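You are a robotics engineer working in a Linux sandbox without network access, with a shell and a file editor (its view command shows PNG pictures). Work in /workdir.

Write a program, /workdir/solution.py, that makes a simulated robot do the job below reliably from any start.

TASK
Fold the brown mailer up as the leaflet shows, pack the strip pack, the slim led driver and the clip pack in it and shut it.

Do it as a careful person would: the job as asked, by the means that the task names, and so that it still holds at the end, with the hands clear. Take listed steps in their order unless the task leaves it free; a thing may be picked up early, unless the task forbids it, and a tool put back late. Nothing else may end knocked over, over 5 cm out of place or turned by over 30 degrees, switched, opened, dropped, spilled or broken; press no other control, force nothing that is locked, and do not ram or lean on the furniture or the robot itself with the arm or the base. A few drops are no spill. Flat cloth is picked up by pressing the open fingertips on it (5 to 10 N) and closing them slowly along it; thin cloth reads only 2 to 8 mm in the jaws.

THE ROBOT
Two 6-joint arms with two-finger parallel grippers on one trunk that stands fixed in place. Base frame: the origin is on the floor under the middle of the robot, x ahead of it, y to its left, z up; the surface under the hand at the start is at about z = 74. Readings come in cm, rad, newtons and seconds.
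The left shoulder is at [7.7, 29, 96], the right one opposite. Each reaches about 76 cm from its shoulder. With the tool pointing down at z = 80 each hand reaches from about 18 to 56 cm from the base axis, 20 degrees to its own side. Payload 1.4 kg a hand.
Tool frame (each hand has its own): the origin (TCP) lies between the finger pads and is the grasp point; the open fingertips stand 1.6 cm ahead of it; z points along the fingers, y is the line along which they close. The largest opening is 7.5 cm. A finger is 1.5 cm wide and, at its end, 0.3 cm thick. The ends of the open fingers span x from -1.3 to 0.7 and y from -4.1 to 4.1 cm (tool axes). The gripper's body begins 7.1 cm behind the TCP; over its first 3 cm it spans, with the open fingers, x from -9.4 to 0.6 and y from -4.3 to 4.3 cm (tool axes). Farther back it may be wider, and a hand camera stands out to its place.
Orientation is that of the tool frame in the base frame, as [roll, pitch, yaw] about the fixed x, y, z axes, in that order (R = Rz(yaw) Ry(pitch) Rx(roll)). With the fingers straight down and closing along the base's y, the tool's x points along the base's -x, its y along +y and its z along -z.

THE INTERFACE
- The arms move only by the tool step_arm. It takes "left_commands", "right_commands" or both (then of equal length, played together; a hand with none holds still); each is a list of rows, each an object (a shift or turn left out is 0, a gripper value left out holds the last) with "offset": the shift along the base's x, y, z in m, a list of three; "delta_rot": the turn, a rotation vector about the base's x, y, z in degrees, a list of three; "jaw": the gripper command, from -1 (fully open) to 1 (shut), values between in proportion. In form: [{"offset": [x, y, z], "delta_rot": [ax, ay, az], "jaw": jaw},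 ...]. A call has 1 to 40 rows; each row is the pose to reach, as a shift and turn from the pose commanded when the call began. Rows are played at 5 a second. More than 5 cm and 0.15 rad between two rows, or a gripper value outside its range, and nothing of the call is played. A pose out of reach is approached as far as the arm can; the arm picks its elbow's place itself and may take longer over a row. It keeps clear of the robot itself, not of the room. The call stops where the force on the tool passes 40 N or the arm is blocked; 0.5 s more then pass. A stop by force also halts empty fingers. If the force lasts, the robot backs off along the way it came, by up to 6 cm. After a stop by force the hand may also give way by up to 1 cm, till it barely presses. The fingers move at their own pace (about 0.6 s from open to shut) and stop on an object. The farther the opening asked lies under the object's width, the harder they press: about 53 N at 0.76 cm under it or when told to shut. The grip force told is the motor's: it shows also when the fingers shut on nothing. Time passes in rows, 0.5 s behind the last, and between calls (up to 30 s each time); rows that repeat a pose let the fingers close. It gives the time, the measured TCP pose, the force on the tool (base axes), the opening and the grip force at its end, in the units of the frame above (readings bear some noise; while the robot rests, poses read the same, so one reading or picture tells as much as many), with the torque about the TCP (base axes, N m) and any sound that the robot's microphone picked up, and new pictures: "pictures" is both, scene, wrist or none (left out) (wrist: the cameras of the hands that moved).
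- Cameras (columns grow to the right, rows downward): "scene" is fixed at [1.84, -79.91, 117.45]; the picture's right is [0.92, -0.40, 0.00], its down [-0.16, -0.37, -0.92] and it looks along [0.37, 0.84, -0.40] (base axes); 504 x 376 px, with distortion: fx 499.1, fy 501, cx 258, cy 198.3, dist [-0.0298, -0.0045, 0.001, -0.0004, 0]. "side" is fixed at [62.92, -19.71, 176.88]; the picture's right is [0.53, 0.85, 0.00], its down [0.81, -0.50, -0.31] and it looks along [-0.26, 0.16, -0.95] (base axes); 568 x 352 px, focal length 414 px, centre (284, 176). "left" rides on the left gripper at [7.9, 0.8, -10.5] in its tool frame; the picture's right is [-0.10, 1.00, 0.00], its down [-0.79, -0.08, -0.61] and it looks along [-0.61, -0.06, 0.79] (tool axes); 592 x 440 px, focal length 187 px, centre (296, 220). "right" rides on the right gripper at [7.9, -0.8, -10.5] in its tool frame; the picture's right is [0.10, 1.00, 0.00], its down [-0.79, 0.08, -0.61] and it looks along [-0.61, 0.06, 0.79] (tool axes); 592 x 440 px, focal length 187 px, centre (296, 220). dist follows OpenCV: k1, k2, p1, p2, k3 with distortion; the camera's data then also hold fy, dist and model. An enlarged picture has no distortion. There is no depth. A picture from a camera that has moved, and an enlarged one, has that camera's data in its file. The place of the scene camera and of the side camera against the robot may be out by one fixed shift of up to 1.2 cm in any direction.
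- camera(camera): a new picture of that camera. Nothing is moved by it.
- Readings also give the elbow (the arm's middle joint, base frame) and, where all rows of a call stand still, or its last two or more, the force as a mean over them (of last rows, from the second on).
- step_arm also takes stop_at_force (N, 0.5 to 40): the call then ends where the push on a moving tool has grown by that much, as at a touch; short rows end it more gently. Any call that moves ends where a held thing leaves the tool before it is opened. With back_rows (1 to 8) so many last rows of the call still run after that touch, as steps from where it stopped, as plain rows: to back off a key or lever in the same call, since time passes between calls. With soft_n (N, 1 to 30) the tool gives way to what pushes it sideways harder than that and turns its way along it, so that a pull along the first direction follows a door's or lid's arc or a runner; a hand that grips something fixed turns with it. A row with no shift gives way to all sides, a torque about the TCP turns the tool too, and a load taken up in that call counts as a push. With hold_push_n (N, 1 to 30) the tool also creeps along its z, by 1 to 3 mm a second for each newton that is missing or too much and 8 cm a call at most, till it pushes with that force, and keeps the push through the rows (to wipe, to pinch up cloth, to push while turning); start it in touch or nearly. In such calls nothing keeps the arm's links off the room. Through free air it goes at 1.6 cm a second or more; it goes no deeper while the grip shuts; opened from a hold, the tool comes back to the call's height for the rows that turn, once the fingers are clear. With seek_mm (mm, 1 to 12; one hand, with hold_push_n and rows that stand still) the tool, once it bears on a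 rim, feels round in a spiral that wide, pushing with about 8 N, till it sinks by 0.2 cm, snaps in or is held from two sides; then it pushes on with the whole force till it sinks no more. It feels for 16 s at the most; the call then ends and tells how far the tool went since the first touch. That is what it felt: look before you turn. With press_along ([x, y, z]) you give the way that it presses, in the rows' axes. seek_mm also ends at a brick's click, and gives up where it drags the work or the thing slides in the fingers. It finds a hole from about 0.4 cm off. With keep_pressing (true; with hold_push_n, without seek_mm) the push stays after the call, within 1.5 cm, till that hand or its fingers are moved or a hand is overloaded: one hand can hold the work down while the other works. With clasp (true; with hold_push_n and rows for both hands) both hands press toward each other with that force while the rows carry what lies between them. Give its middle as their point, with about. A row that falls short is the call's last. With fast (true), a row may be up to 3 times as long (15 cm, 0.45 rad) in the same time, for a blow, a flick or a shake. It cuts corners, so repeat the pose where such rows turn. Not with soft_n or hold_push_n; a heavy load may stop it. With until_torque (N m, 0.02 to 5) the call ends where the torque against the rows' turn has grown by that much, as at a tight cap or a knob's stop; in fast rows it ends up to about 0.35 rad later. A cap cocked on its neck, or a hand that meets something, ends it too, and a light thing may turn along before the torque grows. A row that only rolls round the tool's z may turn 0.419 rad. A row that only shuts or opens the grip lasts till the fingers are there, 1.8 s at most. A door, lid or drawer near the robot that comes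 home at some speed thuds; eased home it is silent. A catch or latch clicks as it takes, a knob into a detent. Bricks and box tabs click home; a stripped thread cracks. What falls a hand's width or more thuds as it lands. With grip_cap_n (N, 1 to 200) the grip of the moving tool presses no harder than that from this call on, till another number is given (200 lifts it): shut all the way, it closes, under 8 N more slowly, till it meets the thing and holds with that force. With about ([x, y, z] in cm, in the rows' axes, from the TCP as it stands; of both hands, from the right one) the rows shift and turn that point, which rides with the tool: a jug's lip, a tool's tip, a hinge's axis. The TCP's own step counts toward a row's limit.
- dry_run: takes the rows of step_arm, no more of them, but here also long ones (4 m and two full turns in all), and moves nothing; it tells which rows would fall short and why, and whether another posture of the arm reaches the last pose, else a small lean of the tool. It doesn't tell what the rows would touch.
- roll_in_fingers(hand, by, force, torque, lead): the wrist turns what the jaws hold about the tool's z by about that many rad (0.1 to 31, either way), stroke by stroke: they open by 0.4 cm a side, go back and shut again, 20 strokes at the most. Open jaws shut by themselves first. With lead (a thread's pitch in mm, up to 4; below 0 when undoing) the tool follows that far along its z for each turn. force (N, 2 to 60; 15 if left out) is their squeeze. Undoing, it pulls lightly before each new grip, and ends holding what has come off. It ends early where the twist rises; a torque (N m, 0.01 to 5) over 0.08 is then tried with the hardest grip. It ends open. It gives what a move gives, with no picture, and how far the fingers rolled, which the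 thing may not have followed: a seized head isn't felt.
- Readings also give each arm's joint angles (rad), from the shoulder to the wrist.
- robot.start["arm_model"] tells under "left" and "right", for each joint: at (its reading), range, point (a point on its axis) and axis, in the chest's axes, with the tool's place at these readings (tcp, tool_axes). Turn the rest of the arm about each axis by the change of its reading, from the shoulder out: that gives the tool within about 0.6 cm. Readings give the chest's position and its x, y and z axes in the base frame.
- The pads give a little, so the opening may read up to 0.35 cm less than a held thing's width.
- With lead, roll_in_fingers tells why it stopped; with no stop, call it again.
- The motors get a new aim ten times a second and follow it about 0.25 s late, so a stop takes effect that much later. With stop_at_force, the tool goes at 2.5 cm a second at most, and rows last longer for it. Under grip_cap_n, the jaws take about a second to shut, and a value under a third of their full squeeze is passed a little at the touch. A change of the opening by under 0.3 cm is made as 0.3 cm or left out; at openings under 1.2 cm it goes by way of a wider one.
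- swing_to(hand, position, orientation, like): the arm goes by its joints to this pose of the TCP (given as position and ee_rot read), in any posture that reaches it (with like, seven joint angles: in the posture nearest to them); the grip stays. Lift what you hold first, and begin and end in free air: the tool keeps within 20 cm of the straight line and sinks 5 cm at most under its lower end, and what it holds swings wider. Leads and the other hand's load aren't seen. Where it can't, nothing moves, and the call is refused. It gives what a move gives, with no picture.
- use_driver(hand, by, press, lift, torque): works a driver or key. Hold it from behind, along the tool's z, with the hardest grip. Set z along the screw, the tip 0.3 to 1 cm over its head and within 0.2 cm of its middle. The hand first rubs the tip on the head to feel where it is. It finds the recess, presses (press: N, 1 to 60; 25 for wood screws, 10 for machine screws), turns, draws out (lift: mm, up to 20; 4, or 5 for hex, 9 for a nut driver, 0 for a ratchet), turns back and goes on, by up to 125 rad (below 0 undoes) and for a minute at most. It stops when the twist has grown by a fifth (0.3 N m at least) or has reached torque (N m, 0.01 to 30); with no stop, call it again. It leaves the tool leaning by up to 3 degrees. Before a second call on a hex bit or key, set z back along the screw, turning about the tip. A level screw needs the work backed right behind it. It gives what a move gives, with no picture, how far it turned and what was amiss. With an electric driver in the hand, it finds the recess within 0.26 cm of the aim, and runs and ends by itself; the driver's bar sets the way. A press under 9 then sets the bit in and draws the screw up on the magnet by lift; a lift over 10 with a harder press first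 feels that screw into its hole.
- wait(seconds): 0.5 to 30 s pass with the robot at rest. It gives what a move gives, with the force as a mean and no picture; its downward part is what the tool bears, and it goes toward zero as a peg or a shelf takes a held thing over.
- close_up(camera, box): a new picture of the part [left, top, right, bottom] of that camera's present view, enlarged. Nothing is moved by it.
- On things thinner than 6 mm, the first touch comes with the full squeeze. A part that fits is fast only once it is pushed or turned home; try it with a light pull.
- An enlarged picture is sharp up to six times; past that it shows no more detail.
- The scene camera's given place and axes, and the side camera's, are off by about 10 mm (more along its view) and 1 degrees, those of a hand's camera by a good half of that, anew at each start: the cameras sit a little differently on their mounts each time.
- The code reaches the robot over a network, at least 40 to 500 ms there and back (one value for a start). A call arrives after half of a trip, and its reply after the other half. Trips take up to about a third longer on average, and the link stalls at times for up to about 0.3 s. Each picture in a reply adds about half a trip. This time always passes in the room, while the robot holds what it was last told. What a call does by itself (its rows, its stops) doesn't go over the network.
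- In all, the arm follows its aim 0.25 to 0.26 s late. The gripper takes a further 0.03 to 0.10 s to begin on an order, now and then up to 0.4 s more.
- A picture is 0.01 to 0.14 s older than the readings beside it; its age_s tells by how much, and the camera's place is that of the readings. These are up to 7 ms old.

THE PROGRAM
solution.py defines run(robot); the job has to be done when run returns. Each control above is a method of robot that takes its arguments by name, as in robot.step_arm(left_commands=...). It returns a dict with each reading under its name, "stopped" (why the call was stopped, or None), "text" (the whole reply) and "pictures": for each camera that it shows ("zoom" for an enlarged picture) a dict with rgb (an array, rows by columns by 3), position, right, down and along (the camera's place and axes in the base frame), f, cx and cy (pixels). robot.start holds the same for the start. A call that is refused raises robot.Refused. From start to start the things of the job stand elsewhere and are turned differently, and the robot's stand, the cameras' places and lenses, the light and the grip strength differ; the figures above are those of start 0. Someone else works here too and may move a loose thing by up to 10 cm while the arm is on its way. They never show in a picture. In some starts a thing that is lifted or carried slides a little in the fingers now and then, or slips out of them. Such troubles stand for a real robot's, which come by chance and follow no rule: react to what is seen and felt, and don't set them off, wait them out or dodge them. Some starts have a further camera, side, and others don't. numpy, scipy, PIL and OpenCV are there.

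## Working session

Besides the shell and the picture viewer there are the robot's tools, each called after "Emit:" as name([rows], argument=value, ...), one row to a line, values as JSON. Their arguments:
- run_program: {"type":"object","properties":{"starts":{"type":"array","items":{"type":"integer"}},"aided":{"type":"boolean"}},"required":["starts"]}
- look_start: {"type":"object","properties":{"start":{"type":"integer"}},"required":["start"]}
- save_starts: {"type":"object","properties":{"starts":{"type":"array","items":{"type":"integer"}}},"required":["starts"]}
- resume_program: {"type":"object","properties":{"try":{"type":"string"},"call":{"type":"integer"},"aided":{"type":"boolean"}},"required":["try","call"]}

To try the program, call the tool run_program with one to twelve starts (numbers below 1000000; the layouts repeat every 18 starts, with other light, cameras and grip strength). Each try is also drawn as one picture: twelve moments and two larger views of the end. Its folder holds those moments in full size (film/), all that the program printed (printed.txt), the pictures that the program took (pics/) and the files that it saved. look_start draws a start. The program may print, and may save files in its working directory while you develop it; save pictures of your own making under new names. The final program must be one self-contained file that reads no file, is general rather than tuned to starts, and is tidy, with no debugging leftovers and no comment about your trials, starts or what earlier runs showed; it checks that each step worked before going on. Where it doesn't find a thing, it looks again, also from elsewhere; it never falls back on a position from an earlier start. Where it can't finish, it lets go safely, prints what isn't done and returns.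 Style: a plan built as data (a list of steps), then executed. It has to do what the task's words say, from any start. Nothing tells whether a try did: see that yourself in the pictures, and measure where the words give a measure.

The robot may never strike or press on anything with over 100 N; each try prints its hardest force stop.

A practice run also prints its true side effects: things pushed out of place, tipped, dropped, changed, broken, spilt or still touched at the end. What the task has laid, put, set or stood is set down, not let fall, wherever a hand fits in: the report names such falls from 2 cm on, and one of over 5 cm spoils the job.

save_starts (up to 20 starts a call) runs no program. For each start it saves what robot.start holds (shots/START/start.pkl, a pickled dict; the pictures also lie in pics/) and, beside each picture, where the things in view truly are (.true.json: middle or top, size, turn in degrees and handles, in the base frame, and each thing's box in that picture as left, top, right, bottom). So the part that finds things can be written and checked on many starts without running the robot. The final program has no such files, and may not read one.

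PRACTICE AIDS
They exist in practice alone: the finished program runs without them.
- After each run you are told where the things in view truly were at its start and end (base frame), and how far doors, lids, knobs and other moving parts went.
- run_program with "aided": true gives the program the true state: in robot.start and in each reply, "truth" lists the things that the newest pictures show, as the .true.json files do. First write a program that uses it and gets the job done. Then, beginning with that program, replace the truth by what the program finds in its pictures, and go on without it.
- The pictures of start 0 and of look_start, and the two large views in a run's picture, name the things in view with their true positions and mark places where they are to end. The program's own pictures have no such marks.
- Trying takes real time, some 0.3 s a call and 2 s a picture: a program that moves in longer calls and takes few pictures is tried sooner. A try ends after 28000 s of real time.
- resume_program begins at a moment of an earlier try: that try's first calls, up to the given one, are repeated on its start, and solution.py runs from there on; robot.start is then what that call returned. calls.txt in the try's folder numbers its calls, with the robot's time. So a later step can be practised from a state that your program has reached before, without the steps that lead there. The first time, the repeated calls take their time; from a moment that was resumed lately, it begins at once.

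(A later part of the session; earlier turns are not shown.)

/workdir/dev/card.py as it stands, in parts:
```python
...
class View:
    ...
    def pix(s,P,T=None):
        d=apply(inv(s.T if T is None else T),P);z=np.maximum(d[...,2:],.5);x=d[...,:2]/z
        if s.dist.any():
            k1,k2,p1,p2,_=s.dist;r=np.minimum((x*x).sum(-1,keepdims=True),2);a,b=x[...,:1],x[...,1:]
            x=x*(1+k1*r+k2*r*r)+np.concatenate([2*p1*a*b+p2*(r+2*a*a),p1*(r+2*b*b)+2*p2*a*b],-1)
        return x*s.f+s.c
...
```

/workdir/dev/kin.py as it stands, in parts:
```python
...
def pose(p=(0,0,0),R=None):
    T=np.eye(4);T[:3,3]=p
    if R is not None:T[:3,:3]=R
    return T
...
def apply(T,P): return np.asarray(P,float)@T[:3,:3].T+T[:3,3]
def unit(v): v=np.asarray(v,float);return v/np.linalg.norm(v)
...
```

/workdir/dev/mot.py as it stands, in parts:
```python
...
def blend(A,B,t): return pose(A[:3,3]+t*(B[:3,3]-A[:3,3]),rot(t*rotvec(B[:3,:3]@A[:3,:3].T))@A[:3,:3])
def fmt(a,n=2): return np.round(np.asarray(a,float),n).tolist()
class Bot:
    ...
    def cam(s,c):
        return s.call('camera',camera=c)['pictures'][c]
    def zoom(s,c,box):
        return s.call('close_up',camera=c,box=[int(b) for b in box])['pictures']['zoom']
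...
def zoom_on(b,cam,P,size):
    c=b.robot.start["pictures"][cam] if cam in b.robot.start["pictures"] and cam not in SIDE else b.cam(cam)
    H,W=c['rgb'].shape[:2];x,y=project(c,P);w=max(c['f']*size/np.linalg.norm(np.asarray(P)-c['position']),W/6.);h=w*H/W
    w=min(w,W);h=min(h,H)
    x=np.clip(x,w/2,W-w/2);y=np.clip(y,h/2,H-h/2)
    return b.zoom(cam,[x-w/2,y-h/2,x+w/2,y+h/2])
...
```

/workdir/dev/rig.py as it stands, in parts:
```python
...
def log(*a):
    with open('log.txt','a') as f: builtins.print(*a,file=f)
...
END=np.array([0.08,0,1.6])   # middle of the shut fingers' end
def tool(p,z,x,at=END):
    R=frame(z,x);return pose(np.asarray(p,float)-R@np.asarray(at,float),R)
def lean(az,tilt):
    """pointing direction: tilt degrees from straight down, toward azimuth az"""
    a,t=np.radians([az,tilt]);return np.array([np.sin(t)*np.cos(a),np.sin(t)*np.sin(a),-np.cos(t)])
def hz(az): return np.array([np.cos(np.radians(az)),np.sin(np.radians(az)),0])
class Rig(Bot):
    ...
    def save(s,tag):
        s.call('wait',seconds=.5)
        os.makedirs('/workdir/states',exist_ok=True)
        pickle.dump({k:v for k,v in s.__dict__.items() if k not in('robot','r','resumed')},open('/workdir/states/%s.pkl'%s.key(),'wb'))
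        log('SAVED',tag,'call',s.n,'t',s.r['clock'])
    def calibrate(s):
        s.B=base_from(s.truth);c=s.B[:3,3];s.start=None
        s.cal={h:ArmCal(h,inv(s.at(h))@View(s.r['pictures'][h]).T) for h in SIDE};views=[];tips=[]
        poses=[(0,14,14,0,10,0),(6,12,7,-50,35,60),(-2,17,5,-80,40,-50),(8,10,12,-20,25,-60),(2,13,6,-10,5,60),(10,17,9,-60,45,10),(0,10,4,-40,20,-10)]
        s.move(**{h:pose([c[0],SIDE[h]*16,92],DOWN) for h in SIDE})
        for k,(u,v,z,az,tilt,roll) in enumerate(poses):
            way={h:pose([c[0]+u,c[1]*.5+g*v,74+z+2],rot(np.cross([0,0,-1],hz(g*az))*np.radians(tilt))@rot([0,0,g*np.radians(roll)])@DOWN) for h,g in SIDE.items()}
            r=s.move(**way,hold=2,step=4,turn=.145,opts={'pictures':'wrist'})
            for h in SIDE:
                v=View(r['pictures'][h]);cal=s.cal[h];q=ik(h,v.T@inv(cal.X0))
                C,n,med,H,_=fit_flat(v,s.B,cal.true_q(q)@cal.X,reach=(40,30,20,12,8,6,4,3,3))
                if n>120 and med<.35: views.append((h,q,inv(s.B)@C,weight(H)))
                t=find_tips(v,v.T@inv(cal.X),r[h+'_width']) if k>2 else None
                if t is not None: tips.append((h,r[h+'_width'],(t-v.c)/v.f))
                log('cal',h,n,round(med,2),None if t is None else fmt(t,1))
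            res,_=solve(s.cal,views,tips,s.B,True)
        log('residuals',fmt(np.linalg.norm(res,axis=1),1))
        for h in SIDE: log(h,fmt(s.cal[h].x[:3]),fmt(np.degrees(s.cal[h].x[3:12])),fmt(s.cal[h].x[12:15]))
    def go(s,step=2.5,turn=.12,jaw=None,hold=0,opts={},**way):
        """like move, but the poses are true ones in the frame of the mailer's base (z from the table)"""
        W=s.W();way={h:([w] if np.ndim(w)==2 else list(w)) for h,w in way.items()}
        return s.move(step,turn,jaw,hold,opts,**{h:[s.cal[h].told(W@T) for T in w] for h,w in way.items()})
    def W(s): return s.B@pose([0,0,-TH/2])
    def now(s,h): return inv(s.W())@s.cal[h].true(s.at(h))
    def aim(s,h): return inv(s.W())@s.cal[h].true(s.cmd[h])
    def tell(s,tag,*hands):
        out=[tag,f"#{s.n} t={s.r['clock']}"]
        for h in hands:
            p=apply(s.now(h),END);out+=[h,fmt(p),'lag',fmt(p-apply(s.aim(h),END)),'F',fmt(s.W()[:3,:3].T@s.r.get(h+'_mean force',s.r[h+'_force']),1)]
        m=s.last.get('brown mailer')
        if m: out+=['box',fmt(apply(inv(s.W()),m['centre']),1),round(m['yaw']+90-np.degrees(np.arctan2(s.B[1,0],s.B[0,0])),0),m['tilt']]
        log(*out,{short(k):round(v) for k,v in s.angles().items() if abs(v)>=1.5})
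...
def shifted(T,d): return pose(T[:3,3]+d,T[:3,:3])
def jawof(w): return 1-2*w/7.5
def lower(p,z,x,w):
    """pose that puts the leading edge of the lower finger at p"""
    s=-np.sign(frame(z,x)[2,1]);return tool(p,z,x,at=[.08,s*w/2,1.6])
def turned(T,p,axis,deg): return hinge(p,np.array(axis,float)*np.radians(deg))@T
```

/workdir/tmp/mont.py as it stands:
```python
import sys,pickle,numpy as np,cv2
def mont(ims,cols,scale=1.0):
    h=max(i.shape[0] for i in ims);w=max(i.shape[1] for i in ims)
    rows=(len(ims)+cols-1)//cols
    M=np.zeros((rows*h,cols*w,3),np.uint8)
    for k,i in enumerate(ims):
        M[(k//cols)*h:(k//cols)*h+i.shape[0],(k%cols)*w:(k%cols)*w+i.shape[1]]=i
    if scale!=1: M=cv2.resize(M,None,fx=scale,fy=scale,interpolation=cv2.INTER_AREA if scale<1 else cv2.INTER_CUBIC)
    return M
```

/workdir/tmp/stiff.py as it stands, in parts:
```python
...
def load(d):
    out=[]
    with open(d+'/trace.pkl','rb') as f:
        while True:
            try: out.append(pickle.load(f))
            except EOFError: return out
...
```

```bash
cd /workdir; ./L 220
```

```text
/workdir/runs/018_start2/
state off by [0.0, 0.02, 0.02, 0.0, 0.01, 0.02, 0.01]
resumed /workdir/states/30.2_36.46_13.0_80.14_36.38_-6.84_80.1.pkl
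hold #11 t=33.7 right [4.97, -6.05, -0.23] lag [-0.03, -0.05, 1.17] F [-0.5, -5.2, 18.5] box [-0.0, 0.0, 0.1] -0.0 0 {}
table #12 t=35.4 left [9.48, 15.29, 0.59] lag [-0.02, 0.16, 0.39] F [-3.4, 0.5, 5.2] box [-0.0, 0.0, 0.1] -0.0 0 {}
push #13 t=37.8 left [9.54, 13.75, 0.49] lag [0.04, 1.27, 0.19] F [-0.9, 6.5, 8.6] box [-0.0, 0.0, 0.1] -0.0 0 {}
lift 0.2 #14 t=39.5 left [9.59, 13.71, 0.58] lag [0.09, 1.22, -0.12] F [2.3, 7.9, 5.0] box [-0.0, 0.0, 0.1] -0.0 0 {}
      -0.0
lift 0.5 #15 t=41.0 left [9.58, 13.7, 0.63] lag [0.08, 1.23, -0.37] F [4.3, 7.8, 3.0] box [-0.0, 0.0, 0.1] -0.0 0 {}
      0.0
lift 0.7 #16 t=42.4 left [9.58, 13.74, 0.68] lag [0.08, 1.28, -0.52] F [-0.7, 5.6, 0.8] box [-0.0, 0.0, 0.1] -0.0 0 {}
      0.0
lift 0.9 #17 t=43.7 left [9.57, 13.75, 0.71] lag [0.07, 1.3, -0.69] F [-1.2, 5.4, -1.3] box [-0.0, 0.0, 0.1] -0.0 0 {}
      0.1
lift 1.1 #18 t=45.0 left [9.55, 13.73, 0.84] lag [0.05, 1.31, -0.76] F [0.6, 5.2, -2.3] box [-0.0, 0.0, 0.1] -0.0 0 {}
      0.9
lift 1.3 #19 t=46.4 left [9.57, 13.73, 1.03] lag [0.07, 1.33, -0.77] F [0.7, 5.0, -1.3] box [-0.0, 0.0, 0.1] -0.0 0 {'Lbe': 2}
      2.0
lift 1.5 #20 t=47.7 left [9.44, 12.62, 1.61] lag [-0.06, 0.25, -0.39] F [0.5, -0.2, -2.0] box [-0.0, 0.0, 0.1] -0.0 0 {}
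      0.9
lift 1.8 #21 t=49.2 left [9.53, 12.54, 2.0] lag [0.03, 0.22, -0.3] F [5.6, 0.3, -1.7] box [-0.0, 0.0, 0.1] -0.0 0 {}
      0.9
lift 2.2 #22 t=51.0 left [9.45, 12.42, 2.36] lag [-0.05, 0.18, -0.34] F [0.2, -0.2, -1.7] box [-0.0, 0.0, 0.1] -0.0 0 {}
      0.9
lift 2.6 #23 t=52.7 left [9.51, 12.39, 2.87] lag [0.01, 0.24, -0.23] F [3.2, -0.2, -1.6] box [-0.0, 0.0, 0.1] -0.0 0 {}
      0.9
lift 3.0 #24 t=54.4 left [9.48, 12.27, 3.11] lag [-0.02, 0.23, -0.39] F [1.4, 0.7, -2.4] box [-0.0, 0.0, 0.1] -0.0 0 {}
      0.9
off #25 t=57.0 left [9.62, 16.21, 3.54] lag [0.12, 0.08, 0.04] F [-4.5, -1.5, 1.5] box [-0.0, 0.0, 0.1] -0.0 0 {}
press #27 t=61.0 left [-0.01, 13.95, 0.13] lag [-0.01, -0.05, 0.43] F [0.4, 1.3, 10.2] box [-0.0, 0.0, 0.1] -0.0 0 {}
drag #28 t=62.5 left [-0.01, 13.79, 0.13] lag [-0.01, 0.79, 0.43] F [-1.3, 3.6, 10.4] box [-0.0, 0.0, 0.1] -0.0 0 {}
drag #29 t=64.1 left [-0.03, 13.68, 0.11] lag [-0.03, 1.68, 0.41] F [-0.2, 6.3, 9.9] box [-0.0, 0.0, 0.1] -0.0 0 {}
drag #30 t=65.6 left [-0.11, 13.08, 0.13] lag [-0.11, 2.08, 0.43] F [-0.9, 6.7, 9.4] box [-0.0, 0.0, 0.1] -0.0 0 {}
drag #31 t=67.2 left [-0.26, 12.08, 0.12] lag [-0.26, 2.08, 0.42] F [-1.4, 6.5, 9.0] box [-0.0, 0.0, 0.1] -0.0 0 {}
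drag #32 t=68.7 left [-0.38, 10.78, 0.16] lag [-0.38, 1.78, 0.46] F [-3.4, 6.3, 10.4] box [-0.0, 0.0, 0.1] -0.0 0 {}
```

```bash
cd /workdir; ls runs/012_start2/pics/ | grep png; python3 -c "
import cv2,sys,glob
sys.path.insert(0,'tmp')
from mont import mont
f=sorted(glob.glob('runs/012_start2/pics/*zoom.png'));g=sorted(glob.glob('runs/012_start2/pics/*left.png'))
cv2.imwrite('tmp/a.png',mont([cv2.imread(f[0]),cv2.imread(g[-1])],2,1))
"
```

```text
024_left.png
025_zoom.png
035_left.png
036_zoom.png
046_left.png
047_zoom.png
```

View /workdir/tmp/a.png

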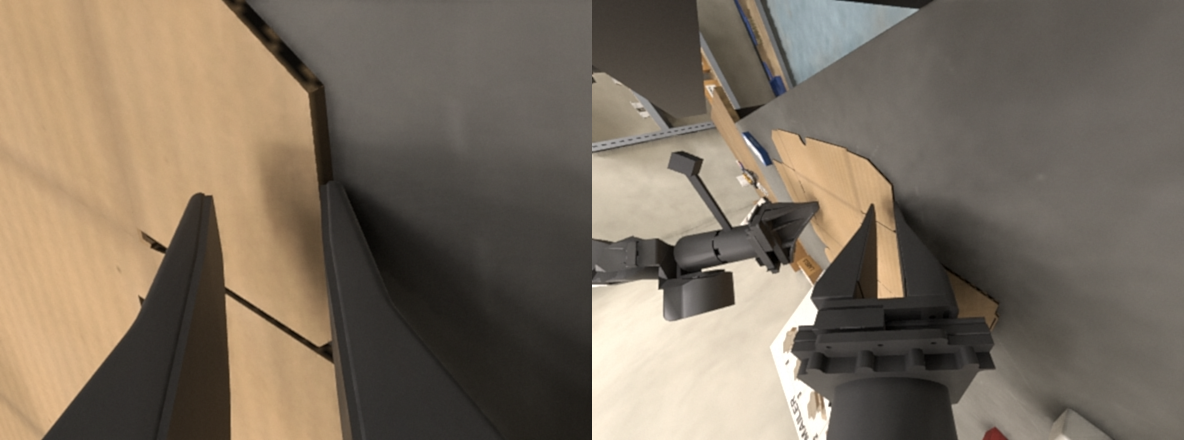

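```bash
cd /workdir; cat >> dev/rig.py <<'E'
UP=np.array([0,0,1.])
def pry(b,h,P,az,R,tilt,N,top,x=180,w=2.,name=None,verbose=False):
    """friction lift; P: point of the hinge, az: outward direction, R: reach of the panel"""
    e=hz(az);z=lean(az+180,tilt);t=np.cross(np.cross(z,UP),z);t=unit(t)
    F=lambda p:lower(p,z,hz(x),w);P=np.array([*P,.135])
    def at(th,N):
        d=e*np.cos(np.radians(th))+UP*np.sin(np.radians(th));f=-N*d
        return P+R*d+z*(f@z)/18+t*(f@t)/3.5
    b.go(**{h:[F(P+(R+2)*e+5*UP)]},jaw={h:jawof(w)},step=4)
    b.go(**{h:[F(P+(R+.8)*e+.7*UP),F(P+(R+.8)*e-.2*UP)]},step=1.5)
    b.go(**{h:[F(P+(R-.3)*e-.15*UP),F(at(-6,N))]},step=.3);b.tell('push',h)
    if verbose:
        for th in range(0,top+1,5): b.go(**{h:F(at(th,N))},step=.3);b.tell('  %d'%th,h)
    else: b.go(**{h:[F(at(th,N)) for th in range(0,top+1,5)]},step=.3);b.tell('top',h)
    b.go(**{h:[F(at(top,0)),F(at(top-8,0)+1.5*e)]},step=.5);b.tell('off')
E
cat > solution.py <<'E'
import sys;sys.path.insert(0,'/workdir/dev')
from rig import *
def run(robot):
    b=Rig(robot)
    for h,o in (('left','right'),('right','left')):
        s=SIDE[h]
        H=lambda z:tool([0,-6*s,z],lean(80*s,8),hz(180))
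        b.go(**{h:lower([9,19*s,8],lean(-90*s,50),hz(180),2),o:H(6)},jaw={h:jawof(2),o:1})
        b.go(**{o:H(-1.5)},hold=1);b.tell('hold',o)
        tilt,N,w=(50,6,2) if s>0 else (62,6,6)
        pry(b,h,(9,9.49*s),90*s,5.56,tilt,N,30,w=w,verbose=True)
        pry(b,h,(-8.5,9.49*s),90*s,5.56,tilt,N+4,30,w=w)
        pry(b,h,(0,17.21*s),90*s,6.62,tilt,N+2,35,w=w,verbose=True)
        b.go(**{o:H(8),h:lower([0,25*s,12],lean(-90*s,30),hz(180),2)})
    b.save('lifted')
E
```

```text
(no output)
```

Emit:
resume_program(try="007_start2", call=9, aided=true)

```text
start 2: the program ran to its end; ended at 122 s after 63 calls; force stops 0; side effects: none; picture: runs/019_start2/film.png
truly, at the start (base frame, cm): brown mailer middle [36.3, 6.1, 74.1], turned -97.0 degrees; strip pack middle [26.1, -25.4, 74.8], turned -113.0 degrees; brown mailer inside top [36.7, 6.0, 74.3], turned -97.0 degrees; slim led driver middle [41.6, 39.9, 74.9], turned -89.0 degrees; clip pack middle [58.9, 34.8, 74.8], turned 174.0 degrees; brown mailer right front ear middle [25.9, -4.9, 74.1], turned to -0.0 degrees (shut 90.0, open 0.0); blue plug middle [26.3, 65.8, 74.7], turned -90.0 degrees; brown mailer right outer wall middle [34.8, -7.0, 74.1], turned to -0.0 degrees (shut 90.0, open 0.0); brown mailer right wall top middle [34.4, -10.7, 74.1], turned to 0.0 degrees (shut 90.0, open 0.0); brown mailer right inner wall middle [33.9, -14.3, 74.1], turned to 0.0 degrees (shut 90.0, open 0.0); brown mailer front wall middle [27.2, 7.1, 74.1], turned to 0.0 degrees (shut 90.0, open 0.0); blue test lead middle [40.7, 65.7, 74.3]; brown mailer right back ear middle [44.0, -7.0, 74.1], turned to 0.0 degrees (shut 90.0, open 0.0); brown mailer back wall middle [45.5,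 5.0, 74.1], turned to -0.0 degrees (shut 90.0, open 0.0); brown mailer left front ear middle [28.7, 19.2, 74.1], turned to -0.0 degrees (shut 90.0, open 0.0); brown mailer right lid wing middle [53.3, -7.2, 74.1], turned to 0.0 degrees (shut 90.0, open 0.0)
truly, at the end (base frame, cm): brown mailer middle [36.3, 6.1, 74.1], turned -97.0 degrees; strip pack middle [26.1, -25.4, 74.8], turned -113.0 degrees; brown mailer inside top [36.7, 6.0, 74.3], turned -97.0 degrees; slim led driver middle [41.6, 39.9, 74.9], turned -89.0 degrees; clip pack middle [58.9, 34.8, 74.8], turned 174.0 degrees; brown mailer left outer wall middle [37.8, 19.2, 74.2], turned to 0.3 degrees (shut 90.0, open 0.0); brown mailer left wall top middle [38.2, 22.9, 74.2], turned to -0.0 degrees (shut 90.0, open 0.0); brown mailer left back ear middle [46.7, 17.1, 74.3], turned to 2.7 degrees (shut 90.0, open 0.0); brown mailer left front ear middle [28.6, 19.2, 74.3], turned to 3.3 degrees (shut 90.0, open 0.0); brown mailer back wall middle [45.5, 5.0, 74.2], turned to 0.0 degrees (shut 90.0, open 0.0); brown mailer front wall middle [27.1, 7.1, 74.2], turned to 0.0 degrees (shut 90.0, open 0.0); brown mailer right inner wall middle [33.9, -14.3, 74.2], turned to -0.1 degrees (shut 90.0, open 0.0); brown mailer right wall top middle [34.3, -10.7, 74.2], turned to -0.2 degrees (shut 90.0, open 0.0); brown mailer left inner wall middle [38.6, 26.5, 74.2], turned to -0.0 degrees (shut 90.0, open 0.0); brown mailer right outer wall middle [34.8, -7.0, 74.2], turned to 0.3 degrees (shut 90.0, open 0.0); brown mailer right back ear middle [43.9, -7.0, 74.2], turned to 0.3 degrees (shut 90.0, open 0.0)
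truly, parts that move: brown mailer right front ear turns from 90 (shut) to 0 (open) degrees: -0 at the start, -0 to -0 on the way, 0 at the end; brown mailer right outer wall turns from 90 (shut) to 0 (open) degrees: -0 at the start, -0 to 3.4 on the way, 0.3 at the end; brown mailer right wall top turns from 90 (shut) to 0 (open) degrees: 0 at the start, -0.2 to 12.2 on the way, -0.2 at the end; brown mailer right inner wall turns from 90 (shut) to 0 (open) degrees: 0 at the start, -0.1 to 12.2 on the way, -0.1 at the end; brown mailer front wall turns from 90 (shut) to 0 (open) degrees: 0 at the start, 0 to 0 on the way, 0 at the end; brown mailer right back ear turns from 90 (shut) to 0 (open) degrees: 0 at the start, 0 to 5.6 on the way, 0.3 at the end; brown mailer back wall turns from 90 (shut) to 0 (open) degrees: -0 at the start, -0 to -0 on the way, 0 at the end; brown mailer left front ear turns from 90 (shut) to 0 (open) degrees: -0 at the start, -0 to 19.4 on the way, 3.3 at the end
```

```bash
cd /workdir; ./L 220 | sed 's/box \[[^]]*\]//' 
```

```text
/workdir/runs/019_start2/
state off by [0.0, 0.02, 0.02, 0.0, 0.01, 0.02, 0.01]
resumed /workdir/states/30.2_36.46_13.0_80.14_36.38_-6.84_80.1.pkl
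hold #11 t=34.1 right [-0.02, -6.09, -0.25] lag [-0.02, -0.09, 1.25] F [1.5, -6.3, 23.9]  -0.0 0 {}
push #14 t=38.7 left [8.96, 14.02, 1.06] lag [-0.04, 0.62, -0.06] F [5.2, 8.3, 2.9]  -0.0 0 {}
  0 #15 t=39.9 left [8.98, 14.09, 1.14] lag [-0.02, 0.59, -0.45] F [4.2, 6.1, -1.8]  -0.0 0 {}
  5 #16 t=41.0 left [8.98, 14.1, 1.37] lag [-0.02, 0.56, -0.6] F [1.4, 4.2, -1.6]  -0.0 0 {'Lbe': 2}
  10 #17 t=42.1 left [8.96, 14.08, 1.78] lag [-0.04, 0.53, -0.56] F [3.3, 3.4, -2.2]  -0.0 0 {'Lbe': 6}
  15 #18 t=43.4 left [8.95, 14.02, 2.14] lag [-0.05, 0.5, -0.56] F [-1.6, -0.3, 1.1]  -0.0 0 {'Lbe': 10}
  20 #19 t=44.6 left [8.96, 13.95, 2.43] lag [-0.04, 0.49, -0.62] F [3.0, 3.7, -2.8]  -0.0 0 {'Lbe': 14}
  25 #20 t=45.7 left [8.95, 13.87, 2.73] lag [-0.05, 0.51, -0.66] F [4.5, 3.6, -2.7]  -0.0 0 {'Lbe': 17}
  30 #21 t=46.8 left [9.0, 13.74, 3.11] lag [-0.0, 0.52, -0.59] F [3.4, 2.5, -3.6]  -0.0 0 {'Lbe': 11}
off #22 t=48.5  -0.0 0 {'Lbe': 3}
push #25 t=54.5 left [-8.61, 13.99, 0.98] lag [-0.11, 1.23, -0.67] F [2.2, 16.0, 7.1]  -0.0 0 {}
top #26 t=57.3 left [-8.56, 13.8, 2.83] lag [-0.06, 0.88, -0.88] F [1.3, 5.8, -2.6]  -0.0 0 {'Lfe': 19}
off #27 t=59.4  -0.0 0 {'Lfe': 3}
push #30 t=64.8 left [-0.06, 22.78, 1.05] lag [-0.06, 0.92, -0.22] F [1.8, 12.3, 5.7]  -0.0 0 {'Lbe': 3}
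  0 #31 t=66.0 left [-0.04, 22.83, 1.11] lag [-0.04, 0.85, -0.7] F [2.1, 8.9, -1.1]  -0.0 0 {'Lbe': 3}
  5 #32 t=67.2 left [-0.05, 22.85, 1.47] lag [-0.05, 0.81, -0.78] F [1.0, 5.8, -2.0]  -0.0 0 {'Lbe': 3}
  10 #33 t=68.3 left [-0.08, 22.89, 1.83] lag [-0.08, 0.84, -0.85] F [1.4, 4.0, -2.2]  -0.0 0 {'Louter': 2, 'Lbe': 3}
  15 #34 t=69.4 left [-0.07, 22.81, 2.35] lag [-0.07, 0.78, -0.75] F [2.0, 4.2, -2.5]  -0.0 0 {'Linner': 2, 'Ltop': 2, 'Louter': 3, 'Lbe': 3}
  20 #35 t=70.6 left [-0.08, 22.76, 2.76] lag [-0.08, 0.79, -0.74] F [2.9, 4.4, -1.6]  -0.0 0 {'Linner': 3, 'Ltop': 3, 'Louter': 4, 'Lbe': 3}
  25 #36 t=71.7 left [-0.07, 22.63, 3.19] lag [-0.07, 0.77, -0.69] F [1.3, 6.3, -2.3]  -0.0 0 {'Linner': 4, 'Ltop': 5, 'Louter': 4, 'Lbe': 3}
  30 #37 t=72.8 left [-0.06, 22.59, 3.47] lag [-0.06, 0.88, -0.76] F [2.4, 7.1, -2.6]  -0.0 0 {'Linner': 5, 'Ltop': 5, 'Louter': 5, 'Lbe': 3}
  35 #38 t=74.0 left [-0.09, 22.43, 3.81] lag [-0.09, 0.9, -0.76] F [2.8, 7.2, -0.7]  -0.0 0 {'Linner': 7, 'Ltop': 7, 'Louter': 5, 'Lbe': 3}
off #39 t=75.9  -0.0 0 {'Lbe': 3}
hold #42 t=81.7 left [-0.42, 6.0, -0.28] lag [-0.42, -0.0, 1.22] F [0.5, 4.1, 29.8]  -0.0 0 {'Lbe': 3, 'Lfe': 3}
push #45 t=86.3 right [8.94, -13.16, 2.86] lag [-0.06, -0.24, -0.06] F [1.2, -5.9, 0.3]  -0.0 0 {'Lbe': 3, 'Lfe': 3}
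  0 #46 t=87.4 right [8.98, -13.19, 3.09] lag [-0.02, -0.18, -0.26] F [3.1, -3.2, -1.9]  -0.0 0 {'Rbe': 2, 'Lbe': 3, 'Lfe': 3}
  5 #47 t=88.5 right [8.99, -13.15, 3.44] lag [-0.01, -0.12, -0.28] F [3.3, -2.5, -3.1]  -0.0 0 {'Rbe': 6, 'Lbe': 3, 'Lfe': 3}
  10 #48 t=89.7 right [9.01, -13.03, 3.89] lag [0.01, 0.0, -0.18] F [2.5, 0.7, -2.5]  -0.0 0 {'Lbe': 3, 'Lfe': 3}
  15 #49 t=90.8 right [9.1, -12.99, 4.19] lag [0.1, -0.01, -0.22] F [1.3, -0.6, -2.3]  -0.0 0 {'Lbe': 3, 'Lfe': 3}
  20 #50 t=92.0 right [9.09, -12.97, 4.46] lag [0.09, -0.06, -0.28] F [0.6, 0.5, -1.4]  -0.0 0 {'Lbe': 3, 'Lfe': 3}
  25 #51 t=93.1 right [9.14, -12.83, 4.82] lag [0.14, -0.04, -0.23] F [2.6, 0.5, -2.4]  -0.0 0 {'Lbe': 3, 'Lfe': 3}
  30 #52 t=94.2 right [9.11, -12.69, 5.1] lag [0.11, -0.06, -0.26] F [1.5, 0.6, -1.9]  -0.0 0 {'Lbe': 3, 'Lfe': 3}
off #53 t=96.1  -0.0 0 {'Lbe': 3, 'Lfe': 3}
  note #55: ["right hand out of reach, approached as far as the arm can: row 1 (row 1: the arm would meet the robot's body; short by 0.7 cm and 0.0 rad)"]
  stopped: None
  note #56: ["right hand out of reach, approached as far as the arm can: row 2 (row 2: the arm would meet the robot's body; short by 0.5 cm and 0.0 rad)"]
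  stopped: None
push #56 t=100.0 right [-8.54, -15.5, 7.3] lag [0.0, 0.0, 0.0] F [-1.2, -0.9, 2.1]  -0.0 0 {'Lbe': 3, 'Lfe': 3}
  note #57: ["right hand out of reach, approached as far as the arm can: row 2 (row 2: the arm would meet the robot's body; short by 0.5 cm and 0.0 rad)"]
  stopped: None
top #57 t=101.2 right [-8.54, -15.5, 7.3] lag [0.0, 0.0, 0.0] F [-0.9, -1.0, 1.0]  -0.0 0 {'Lbe': 3, 'Lfe': 3}
  note #58: ["right hand out of reach, approached as far as the arm can: row 1 (row 1: the arm would meet the robot's body; short by 0.4 cm and 0.0 rad)"]
  stopped: None
off #58 t=102.1  -0.0 0 {'Lbe': 3, 'Lfe': 3}
push #61 t=107.3 right [0.08, -21.95, 2.64] lag [0.08, -0.49, -0.41] F [1.5, -14.4, 5.2]  -0.0 0 {'Lbe': 3, 'Lfe': 3}
  0 #62 t=108.4 right [0.14, -22.0, 2.8] lag [0.14, -0.43, -0.75] F [1.0, -5.5, -2.0]  -0.0 0 {'Lbe': 3, 'Lfe': 3}
  5 #63 t=109.6 right [0.13, -22.04, 3.28] lag [0.13, -0.42, -0.68] F [1.5, -3.1, -3.2]  -0.0 0 {'Lbe': 3, 'Lfe': 3, 'Router': 2}
  10 #64 t=110.7 right [0.09, -22.01, 3.65] lag [0.09, -0.39, -0.71] F [1.9, -1.9, -2.3]  -0.0 0 {'Rinner': 2, 'Rtop': 2, 'Lbe': 3, 'Lfe': 3, 'Router': 2}
  15 #65 t=111.8 right [0.12, -21.95, 4.06] lag [0.12, -0.38, -0.69] F [1.4, -2.4, -2.4]  -0.0 0 {'Rinner': 2, 'Rtop': 2, 'Lbe': 3, 'Lfe': 3, 'Router': 3}
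  20 #66 t=113.0 right [0.12, -21.86, 4.42] lag [0.12, -0.37, -0.7] F [2.2, -3.6, -2.0]  -0.0 0 {'Rinner': 4, 'Rtop': 4, 'Lbe': 3, 'Lfe': 3, 'Router': 3}
  25 #67 t=114.1 right [0.09, -21.74, 4.79] lag [0.09, -0.39, -0.69] F [1.6, -6.2, -1.5]  -0.0 0 {'Rinner': 6, 'Rtop': 6, 'Lbe': 3, 'Lfe': 3, 'Router': 3}
  30 #68 t=115.2 right [0.09, -21.56, 5.17] lag [0.09, -0.38, -0.64] F [0.9, -6.7, -0.9]  -0.0 0 {'Rinner': 9, 'Rtop': 9, 'Lbe': 3, 'Lfe': 3, 'Router': 2}
  35 #69 t=116.4 right [0.08, -21.35, 5.55] lag [0.08, -0.38, -0.58] F [1.5, -6.2, -0.6]  -0.0 0 {'Rinner': 12, 'Rtop': 12, 'Lbe': 3, 'Lfe': 3}
off #70 t=118.5  -0.0 0 {'Lbe': 3, 'Lfe': 3}
SAVED lifted call 72 t 121.4
```

```bash
cd /workdir
cat > tmp/layouts.py <<'E'
import sys;sys.path.insert(0,'/workdir/dev');sys.path.insert(0,'/workdir/tmp')
from card import *
from mont import mont
import pickle
ims=[]
for s in range(18):
    st=pickle.load(open(f'/workdir/shots/{s}/start.pkl','rb'));v=View(st['pictures']['side'])
    k=2.4
    X,Y=np.meshgrid(np.arange(92,4,-1/k),np.arange(66,-66,-1/k),indexing='ij')
    p=v.pix(np.stack([X,Y,74+0*X],-1)).astype(np.float32)
    im=cv2.remap(v.rgb[...,::-1],p[...,0],p[...,1],cv2.INTER_LINEAR)
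    for x in(20,40,60,80): cv2.line(im,(0,int((92-x)*k)),(6,int((92-x)*k)),(0,255,255),1)
    for y in(-24,0,24): cv2.line(im,(int((66-y)*k),im.shape[0]-10),(int((66-y)*k),im.shape[0]),(0,255,255),1)
    cv2.putText(im,str(s),(8,14),0,.5,(0,255,0),1);ims.append(im)
cv2.imwrite('/workdir/tmp/a.png',mont(ims,4))
E
python3 tmp/layouts.py
```

```text
(no output)
```

View /workdir/tmp/a.png

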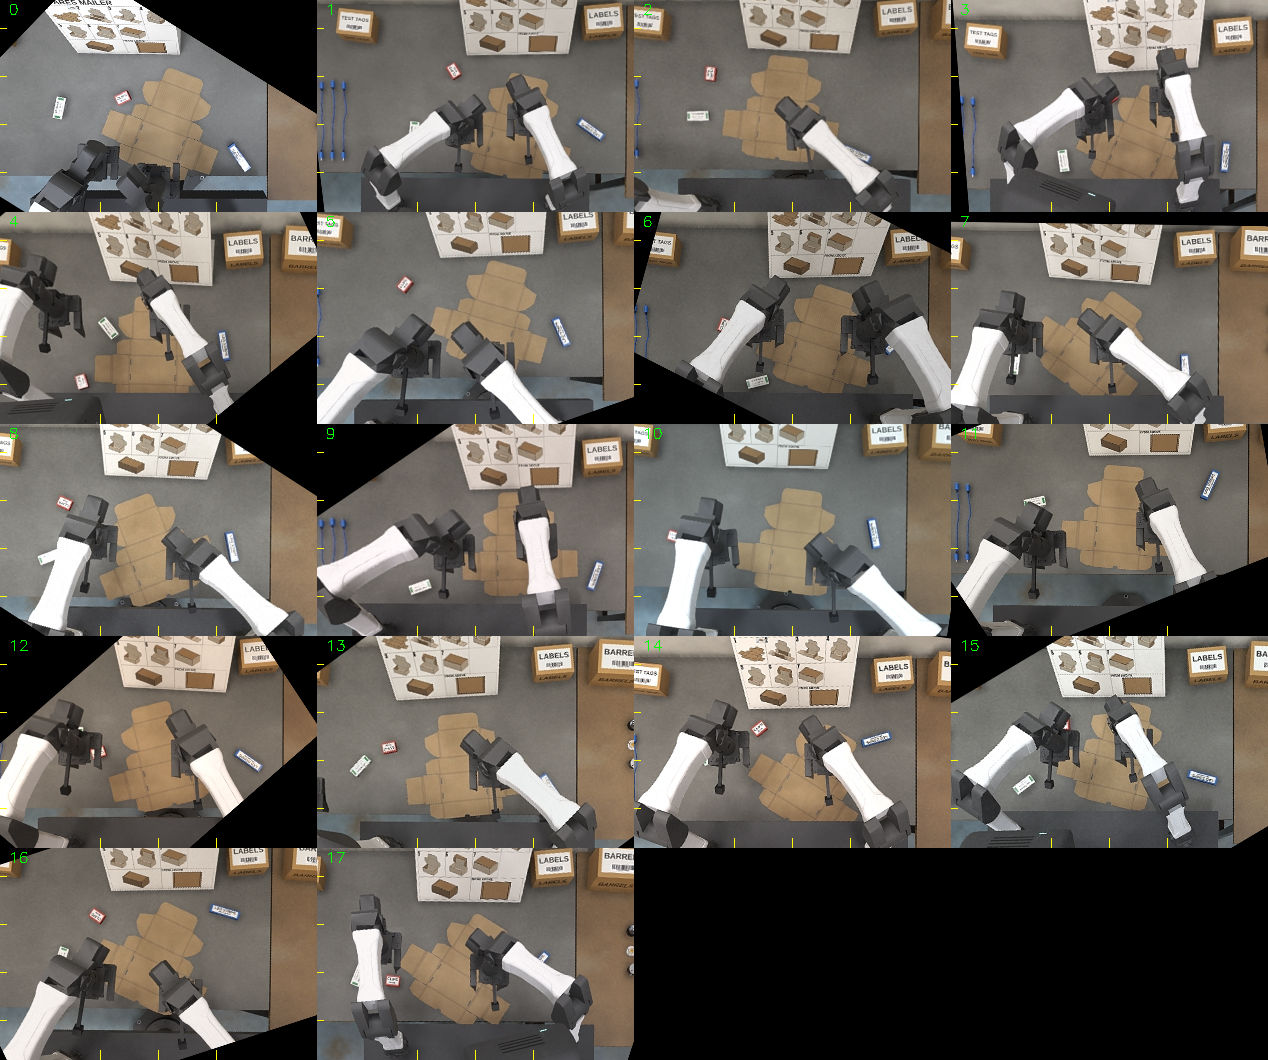

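```bash
cd /workdir; cat >> dev/rig.py <<'E'
def locate(b):
    """base pose from the truth"""
    T=b.last;ref={'front wall':(-5.9,0),'back wall':(5.9,0),'left outer wall':(0,9.84),'right outer wall':(0,-9.84)}
    m=T.get('brown mailer')
    if m is None: log('no truth');return
    A=[(0,0)];Q=[m['centre'][:2]]
    for k,p in ref.items():
        if 'brown mailer '+k in T: A.append(p);Q.append(T['brown mailer '+k]['pivot'][:2])
    A=np.array(A)@[1,1j];Q=np.array(Q)@[1,1j];z=np.sum((Q-Q.mean())*np.conj(A-A.mean()))+20*np.exp(1j*np.radians(m['yaw']+90))
    a=np.angle(z);c=Q.mean()-A.mean()*np.exp(1j*a);b.B=pose([c.real,c.imag,74+TH/2],rot([0,0,a]));log('box at',fmt(b.B[:2,3]),round(np.degrees(a),1))
def drag(b,x,y,az,pts,depth=.35):
    goal=inv(b.W())@pose([x,y,74],rot([0,0,np.radians(az)]));Wi=inv(b.W())[:3,:3]
    R=lambda h,p:tool(p,Wi@lean(90*-SIDE[h],5),Wi@hz(180))
    b.go(**{h:R(h,[*p,4]) for h,p in pts.items()},jaw={'left':1,'right':1},step=4)
    b.go(**{h:R(h,[*p,TH-depth]) for h,p in pts.items()},step=1,hold=1);b.tell('press','left','right')
    way={h:[apply(blend(np.eye(4),goal,t),[*p,TH-depth]) for t in (.25,.5,.75,1)] for h,p in pts.items()}
    b.go(**{h:[R(h,p) for p in w] for h,w in way.items()},step=1,hold=1);b.tell('dragged','left','right')
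    lag={h:(way[h][-1]-apply(b.now(h),END))*[1,1,0] for h in pts}
    b.go(**{h:R(h,w[-1]+lag[h]) for h,w in way.items()},step=.5,hold=1);b.tell('made up','left','right')
    at={h:apply(b.now(h),END) for h in pts}
    b.go(**{h:[R(h,[*p[:2],TH-depth]),R(h,[*p[:2],1]),R(h,[*p[:2],6])] for h,p in at.items()},step=1.5);locate(b)
def hold(b,h,u,v,az=None,tilt=8,depth=1.4,x=180):
    az=-80*SIDE[h] if az is None else az
    H=lambda z:tool([u,v,z],lean(az,tilt),hz(x))
    b.go(**{h:[H(8),H(1)]},jaw={h:1},step=3);b.go(**{h:H(-depth)},step=1);b.tell('hold',h)
def rise(b,h,d=8):
    T=b.now(h);b.go(**{h:[shifted(T,[0,0,.5]),shifted(T,[0,0,d])]},step=3)
def pry(b,h,P,az,R,top,x=180,N=9,w=2.,tilt=50):
    """friction lift; P: point of the hinge, az: outward direction, R: reach of the panel"""
    e=hz(az);P=np.array([*P,.135])
    def at(th,N,r=R):
        z=lean(az+180,tilt-max(0,th-20));t=unit(np.cross(np.cross(z,UP),z))
        d=e*np.cos(np.radians(th))+UP*np.sin(np.radians(th));f=-N*d
        return lower(P+r*d+z*(f@z)/15+t*(f@t)/3.5,z,hz(x),w)
    F=lambda p:lower(p,lean(az+180,tilt),hz(x),w)
    b.go(**{h:[F(P+(R+2)*e+5*UP)]},jaw={h:jawof(w)},step=4)
    b.go(**{h:[F(P+(R+.8)*e+.7*UP),F(P+(R+.8)*e-.2*UP)]},step=1.5)
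    b.go(**{h:[F(P+(R-.3)*e-.15*UP),at(-6,N)]},step=.3);b.tell('push',h)
    b.go(**{h:[at(th,N) for th in range(0,top+1,5)]},step=.4);b.tell('top',h)
    b.go(**{h:[at(top-15,0),at(top-20,0,R+1.5)]},step=.5);b.tell('off')
E
cat > solution.py <<'E'
import sys;sys.path.insert(0,'/workdir/dev')
from rig import *
def run(robot):
    b=Rig(robot)
    drag(b,38,0,0,{'left':(2,12.5),'right':(2,-12.5)})
    b.save('dragged')
    hold(b,'right',3,-6)
    pry(b,'left',(9.2,9.49),90,5.56,50)
    b.save('pried')
E
```

```text
(no output)
```

Emit:
resume_program(try="007_start2", call=9, aided=true)

```text
start 2: the program ran to its end; ended at 58 s after 14 calls; force stops 0; side effects: mailer is still touched; picture: runs/020_start2/film.png
truly, at the start (base frame, cm): brown mailer middle [36.3, 6.1, 74.1], turned -97.0 degrees; strip pack middle [26.1, -25.4, 74.8], turned -113.0 degrees; brown mailer inside top [36.7, 6.0, 74.3], turned -97.0 degrees; slim led driver middle [41.6, 39.9, 74.9], turned -89.0 degrees; clip pack middle [58.9, 34.8, 74.8], turned 174.0 degrees; brown mailer right front ear middle [25.9, -4.9, 74.1], turned to -0.0 degrees (shut 90.0, open 0.0); blue plug middle [26.3, 65.8, 74.7], turned -90.0 degrees; brown mailer right outer wall middle [34.8, -7.0, 74.1], turned to -0.0 degrees (shut 90.0, open 0.0); brown mailer right wall top middle [34.4, -10.7, 74.1], turned to 0.0 degrees (shut 90.0, open 0.0); brown mailer right inner wall middle [33.9, -14.3, 74.1], turned to 0.0 degrees (shut 90.0, open 0.0); brown mailer front wall middle [27.2, 7.1, 74.1], turned to 0.0 degrees (shut 90.0, open 0.0); blue test lead middle [40.7, 65.7, 74.3]; brown mailer right back ear middle [44.0, -7.0, 74.1], turned to 0.0 degrees (shut 90.0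, open 0.0); brown mailer back wall middle [45.5, 5.0, 74.1], turned to -0.0 degrees (shut 90.0, open 0.0); brown mailer left front ear middle [28.7, 19.2, 74.1], turned to -0.0 degrees (shut 90.0, open 0.0); brown mailer right lid wing middle [53.3, -7.2, 74.1], turned to 0.0 degrees (shut 90.0, open 0.0)
truly, at the end (base frame, cm): brown mailer middle [37.1, 1.4, 74.1], turned -93.0 degrees; strip pack middle [26.1, -25.4, 74.8], turned -113.0 degrees; brown mailer inside top [37.5, 1.3, 74.3], turned -93.0 degrees; slim led driver middle [41.6, 39.9, 74.9], turned -89.0 degrees; clip pack middle [58.9, 34.8, 74.8], turned 174.0 degrees; brown mailer left back ear middle [46.8, 12.9, 74.9], turned to 17.3 degrees (shut 90.0, open 0.0); brown mailer right outer wall middle [36.4, -11.8, 74.2], turned to 0.1 degrees (shut 90.0, open 0.0); brown mailer right back ear middle [45.6, -11.2, 74.2], turned to 0.0 degrees (shut 90.0, open 0.0); brown mailer back wall middle [46.3, 0.9, 74.1], turned to 0.0 degrees (shut 90.0, open 0.0); brown mailer left wall top middle [37.9, 18.2, 74.2], turned to 0.1 degrees (shut 90.0, open 0.0); brown mailer left outer wall middle [37.7, 14.5, 74.2], turned to 0.1 degrees (shut 90.0, open 0.0); brown mailer right wall top middle [36.2, -15.5, 74.2], turned to 0.1 degrees (shut 90.0, open 0.0); brown mailer left lid wing middle [56.0, 11.6, 74.2], turned to 0.0 degrees (shut 90.0, open 0.0); brown mailer left inner wall middle [38.1, 21.8, 74.2], turned to -0.0 degrees (shut 90.0, open 0.0); brown mailer right front ear middle [27.3, -10.3, 74.2], turned to 0.0 degrees (shut 90.0, open 0.0); brown mailer front wall middle [27.8, 1.8, 74.2], turned to 0.0 degrees (shut 90.0, open 0.0)
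truly, parts that move: brown mailer right front ear turns from 90 (shut) to 0 (open) degrees: -0 at the start, -0 to -0 on the way, 0 at the end; brown mailer right outer wall turns from 90 (shut) to 0 (open) degrees: -0 at the start, -0 to 0.1 on the way, 0.1 at the end; brown mailer right wall top turns from 90 (shut) to 0 (open) degrees: 0 at the start, 0 to 0.1 on the way, 0.1 at the end; brown mailer right inner wall turns from 90 (shut) to 0 (open) degrees: 0 at the start, 0 to 0 on the way, 0 at the end; brown mailer front wall turns from 90 (shut) to 0 (open) degrees: 0 at the start, 0 to 0 on the way, 0 at the end; brown mailer right back ear turns from 90 (shut) to 0 (open) degrees: 0 at the start, 0 to 0 on the way, 0 at the end; brown mailer back wall turns from 90 (shut) to 0 (open) degrees: -0 at the start, -0 to -0 on the way, 0 at the end; brown mailer left front ear turns from 90 (shut) to 0 (open) degrees: -0 at the start, -0 to -0 on the way, 0 at the end
```

```bash
cd /workdir; ./L 240
```

```text
/workdir/runs/020_start2/
state off by [0.0, 0.02, 0.02, 0.0, 0.01, 0.02, 0.01]
resumed /workdir/states/30.2_36.46_13.0_80.14_36.38_-6.84_80.1.pkl
press #11 t=33.5 left [2.0, 12.61, 0.17] lag [-0.0, 0.11, 0.25] F [-2.8, 0.1, 6.1] right [2.1, -12.54, 0.03] lag [0.1, -0.04, 0.11] F [-0.3, 0.1, 1.9] box [-0.0, 0.0, 0.1] -0.0 0 {}
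dragged #12 t=36.0 left [2.56, 7.51, 0.19] lag [-0.34, 0.72, 0.27] F [-4.3, 2.5, 4.8] right [5.75, -17.78, 0.06] lag [-0.06, 0.26, 0.14] F [-3.3, -1.1, 0.9] box [1.2, -4.2, 0.1] 4.0 0 {}
made up #13 t=37.4 left [2.71, 6.85, 0.21] lag [-0.51, 0.78, 0.29] F [-3.6, 3.6, 4.1] right [5.86, -18.07, 0.04] lag [-0.0, 0.22, 0.12] F [1.1, 1.2, 2.8] box [1.3, -4.7, 0.1] 4.0 0 {}
box at [37.1, 1.35] -2.8
SAVED dragged call 15 t 40.6
hold #17 t=43.8 right [2.79, -5.99, -0.24] lag [-0.21, 0.01, 1.16] F [0.2, -4.6, 22.2] box [0.0, -0.0, 0.1] -0.0 0 {}
push #20 t=50.0 left [9.26, 13.85, 1.01] lag [0.06, 0.98, -0.45] F [3.3, 11.6, 2.5] box [-0.0, 0.1, 0.1] -0.0 0 {}
top #21 t=54.4 left [9.29, 12.16, 4.23] lag [0.09, 1.06, -0.28] F [-2.7, 4.7, 2.5] box [-0.0, 0.1, 0.1] -0.0 0 {'Lbe': 43}
off #22 t=57.1 box [-0.0, 0.1, 0.1] -0.0 0 {'Lbe': 17}
SAVED pried call 23 t 58.3
```

```bash
cd /workdir; cat >> dev/rig.py <<'E'
def arc(P,az,th,r,off=0):
    """point on a panel hinged at P that lay toward az; off is toward its outer face"""
    e=hz(az);a=np.radians(th);return np.array([*P,.135])+r*(e*np.cos(a)+UP*np.sin(a))+off*(e*np.sin(a)-UP*np.cos(a))
E
cat > solution.py <<'E'
import sys;sys.path.insert(0,'/workdir/dev')
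from rig import *
def run(robot):
    b=Rig(robot)
    rise(b,'right',10);b.go(right=tool([-2,-20,14],lean(80,8),hz(180)),step=4)
    P=(9.3,9.49);z=lean(-90,45);x=hz(180)
    L=lambda th,r:lower(arc(P,90,th,r,.14),z,x,2)
    b.go(left=[L(20,7.5),L(6,6.8),L(7,4.8),L(25,4.6),L(43,4.4),L(43,3)],step=1);b.tell('under','left')
    G=tool(arc(P,90,45,3),z,x)
    b.go(left=G,jaw={'left':1},hold=4,step=.3);b.tell('grip','left');log(b.r['left_width'],b.r['left_grasp_force'])
    b.cam('left')
    for a in (15,30,45,55):
        b.go(left=turned(G,[5.9,0,.135],[0,-1,0],a),step=1);b.tell('wall %d'%a,'left')
    b.save('held')
    zoom_on(b,'scene',apply(b.W(),[8,0,5]),50)
    T=b.aim('left');b.go(left=T,jaw={'left':jawof(4)},hold=3);b.tell('open','left')
    b.go(left=shifted(T,-5*T[:3,2]));b.tell('away','left')
    zoom_on(b,'scene',apply(b.W(),[8,0,5]),50)
    b.save('released')
E
```

```text
(no output)
```

Emit:
resume_program(try="020_start2", call=23, aided=true)

```text
start 2: the program ran to its end; ended at 80 s after 17 calls; force stops 0; side effects: none; picture: runs/021_start2/film.png
truly, at the start (base frame, cm): brown mailer middle [36.3, 6.1, 74.1], turned -97.0 degrees; strip pack middle [26.1, -25.4, 74.8], turned -113.0 degrees; brown mailer inside top [36.7, 6.0, 74.3], turned -97.0 degrees; slim led driver middle [41.6, 39.9, 74.9], turned -89.0 degrees; clip pack middle [58.9, 34.8, 74.8], turned 174.0 degrees; brown mailer right front ear middle [25.9, -4.9, 74.1], turned to -0.0 degrees (shut 90.0, open 0.0); blue plug middle [26.3, 65.8, 74.7], turned -90.0 degrees; brown mailer right outer wall middle [34.8, -7.0, 74.1], turned to -0.0 degrees (shut 90.0, open 0.0); brown mailer right wall top middle [34.4, -10.7, 74.1], turned to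 0.0 degrees (shut 90.0, open 0.0); brown mailer right inner wall middle [33.9, -14.3, 74.1], turned to 0.0 degrees (shut 90.0, open 0.0); brown mailer front wall middle [27.2, 7.1, 74.1], turned to 0.0 degrees (shut 90.0, open 0.0); blue test lead middle [40.7, 65.7, 74.3]; brown mailer right back ear middle [44.0, -7.0, 74.1], turned to 0.0 degrees (shut 90.0, open 0.0); brown mailer back wall middle [45.5, 5.0, 74.1], turned to -0.0 degrees (shut 90.0, open 0.0); brown mailer left front ear middle [28.7, 19.2, 74.1], turned to -0.0 degrees (shut 90.0, open 0.0); brown mailer right lid wing middle [53.3, -7.2, 74.1], turned to 0.0 degrees (shut 90.0, open 0.0)
truly, at the end (base frame, cm): brown mailer middle [35.8, -1.7, 75.8], turned -87.0 degrees; strip pack middle [26.1, -25.4, 74.8], turned -113.0 degrees; brown mailer inside top [36.2, -1.7, 75.8], turned -87.0 degrees; slim led driver middle [41.6, 39.9, 74.9], turned -89.0 degrees; clip pack middle [58.9, 34.8, 74.8], turned 174.0 degrees; brown mailer left inner wall middle [34.7, 18.8, 75.7], turned to -0.7 degrees (shut 90.0, open 0.0); brown mailer left wall top middle [34.9, 15.1, 75.8], turned to -0.6 degrees (shut 90.0, open 0.0); brown mailer left outer wall middle [35.1, 11.5, 75.8], turned to 0.1 degrees (shut 90.0, open 0.0); brown mailer left back ear middle [44.0, 10.7, 75.1], turned to 19.6 degrees (shut 90.0, open 0.0); brown mailer right front ear middle [27.7, -14.3, 78.3], turned to 0.6 degrees (shut 90.0, open 0.0); brown mailer right wall top middle [36.7, -18.6, 75.9], turned to 0.5 degrees (shut 90.0, open 0.0); brown mailer right inner wall middle [37.0, -22.2, 75.9], turned to 0.3 degrees (shut 90.0, open 0.0); brown mailer right outer wall middle [36.5, -14.9, 75.8], turned to 0.6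 degrees (shut 90.0, open 0.0); brown mailer left front ear middle [26.4, 9.9, 78.3], turned to 0.1 degrees (shut 90.0, open 0.0); brown mailer left lid wing middle [53.3, 10.4, 74.2], turned to 0.2 degrees (shut 90.0, open 0.0); brown mailer right back ear middle [45.3, -13.4, 74.2], turned to 0.5 degrees (shut 90.0, open 0.0)
truly, parts that move: brown mailer right front ear turns from 90 (shut) to 0 (open) degrees: -0 at the start, -0 to 0.6 on the way, 0.6 at the end; brown mailer right outer wall turns from 90 (shut) to 0 (open) degrees: -0 at the start, -0 to 0.7 on the way, 0.6 at the end; brown mailer right wall top turns from 90 (shut) to 0 (open) degrees: 0 at the start, 0 to 0.5 on the way, 0.5 at the end; brown mailer right inner wall turns from 90 (shut) to 0 (open) degrees: 0 at the start, 0 to 0.3 on the way, 0.3 at the end; brown mailer front wall turns from 90 (shut) to 0 (open) degrees: 0 at the start, 0 to 0 on the way, 0 at the end; brown mailer right back ear turns from 90 (shut) to 0 (open) degrees: 0 at the start, 0 to 0.5 on the way, 0.5 at the end; brown mailer back wall turns from 90 (shut) to 0 (open) degrees: -0 at the start, -0.1 to 52 on the way, 16.5 at the end; brown mailer left front ear turns from 90 (shut) to 0 (open) degrees: -0 at the start, -0 to 0.1 on the way, 0.1 at the end
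```

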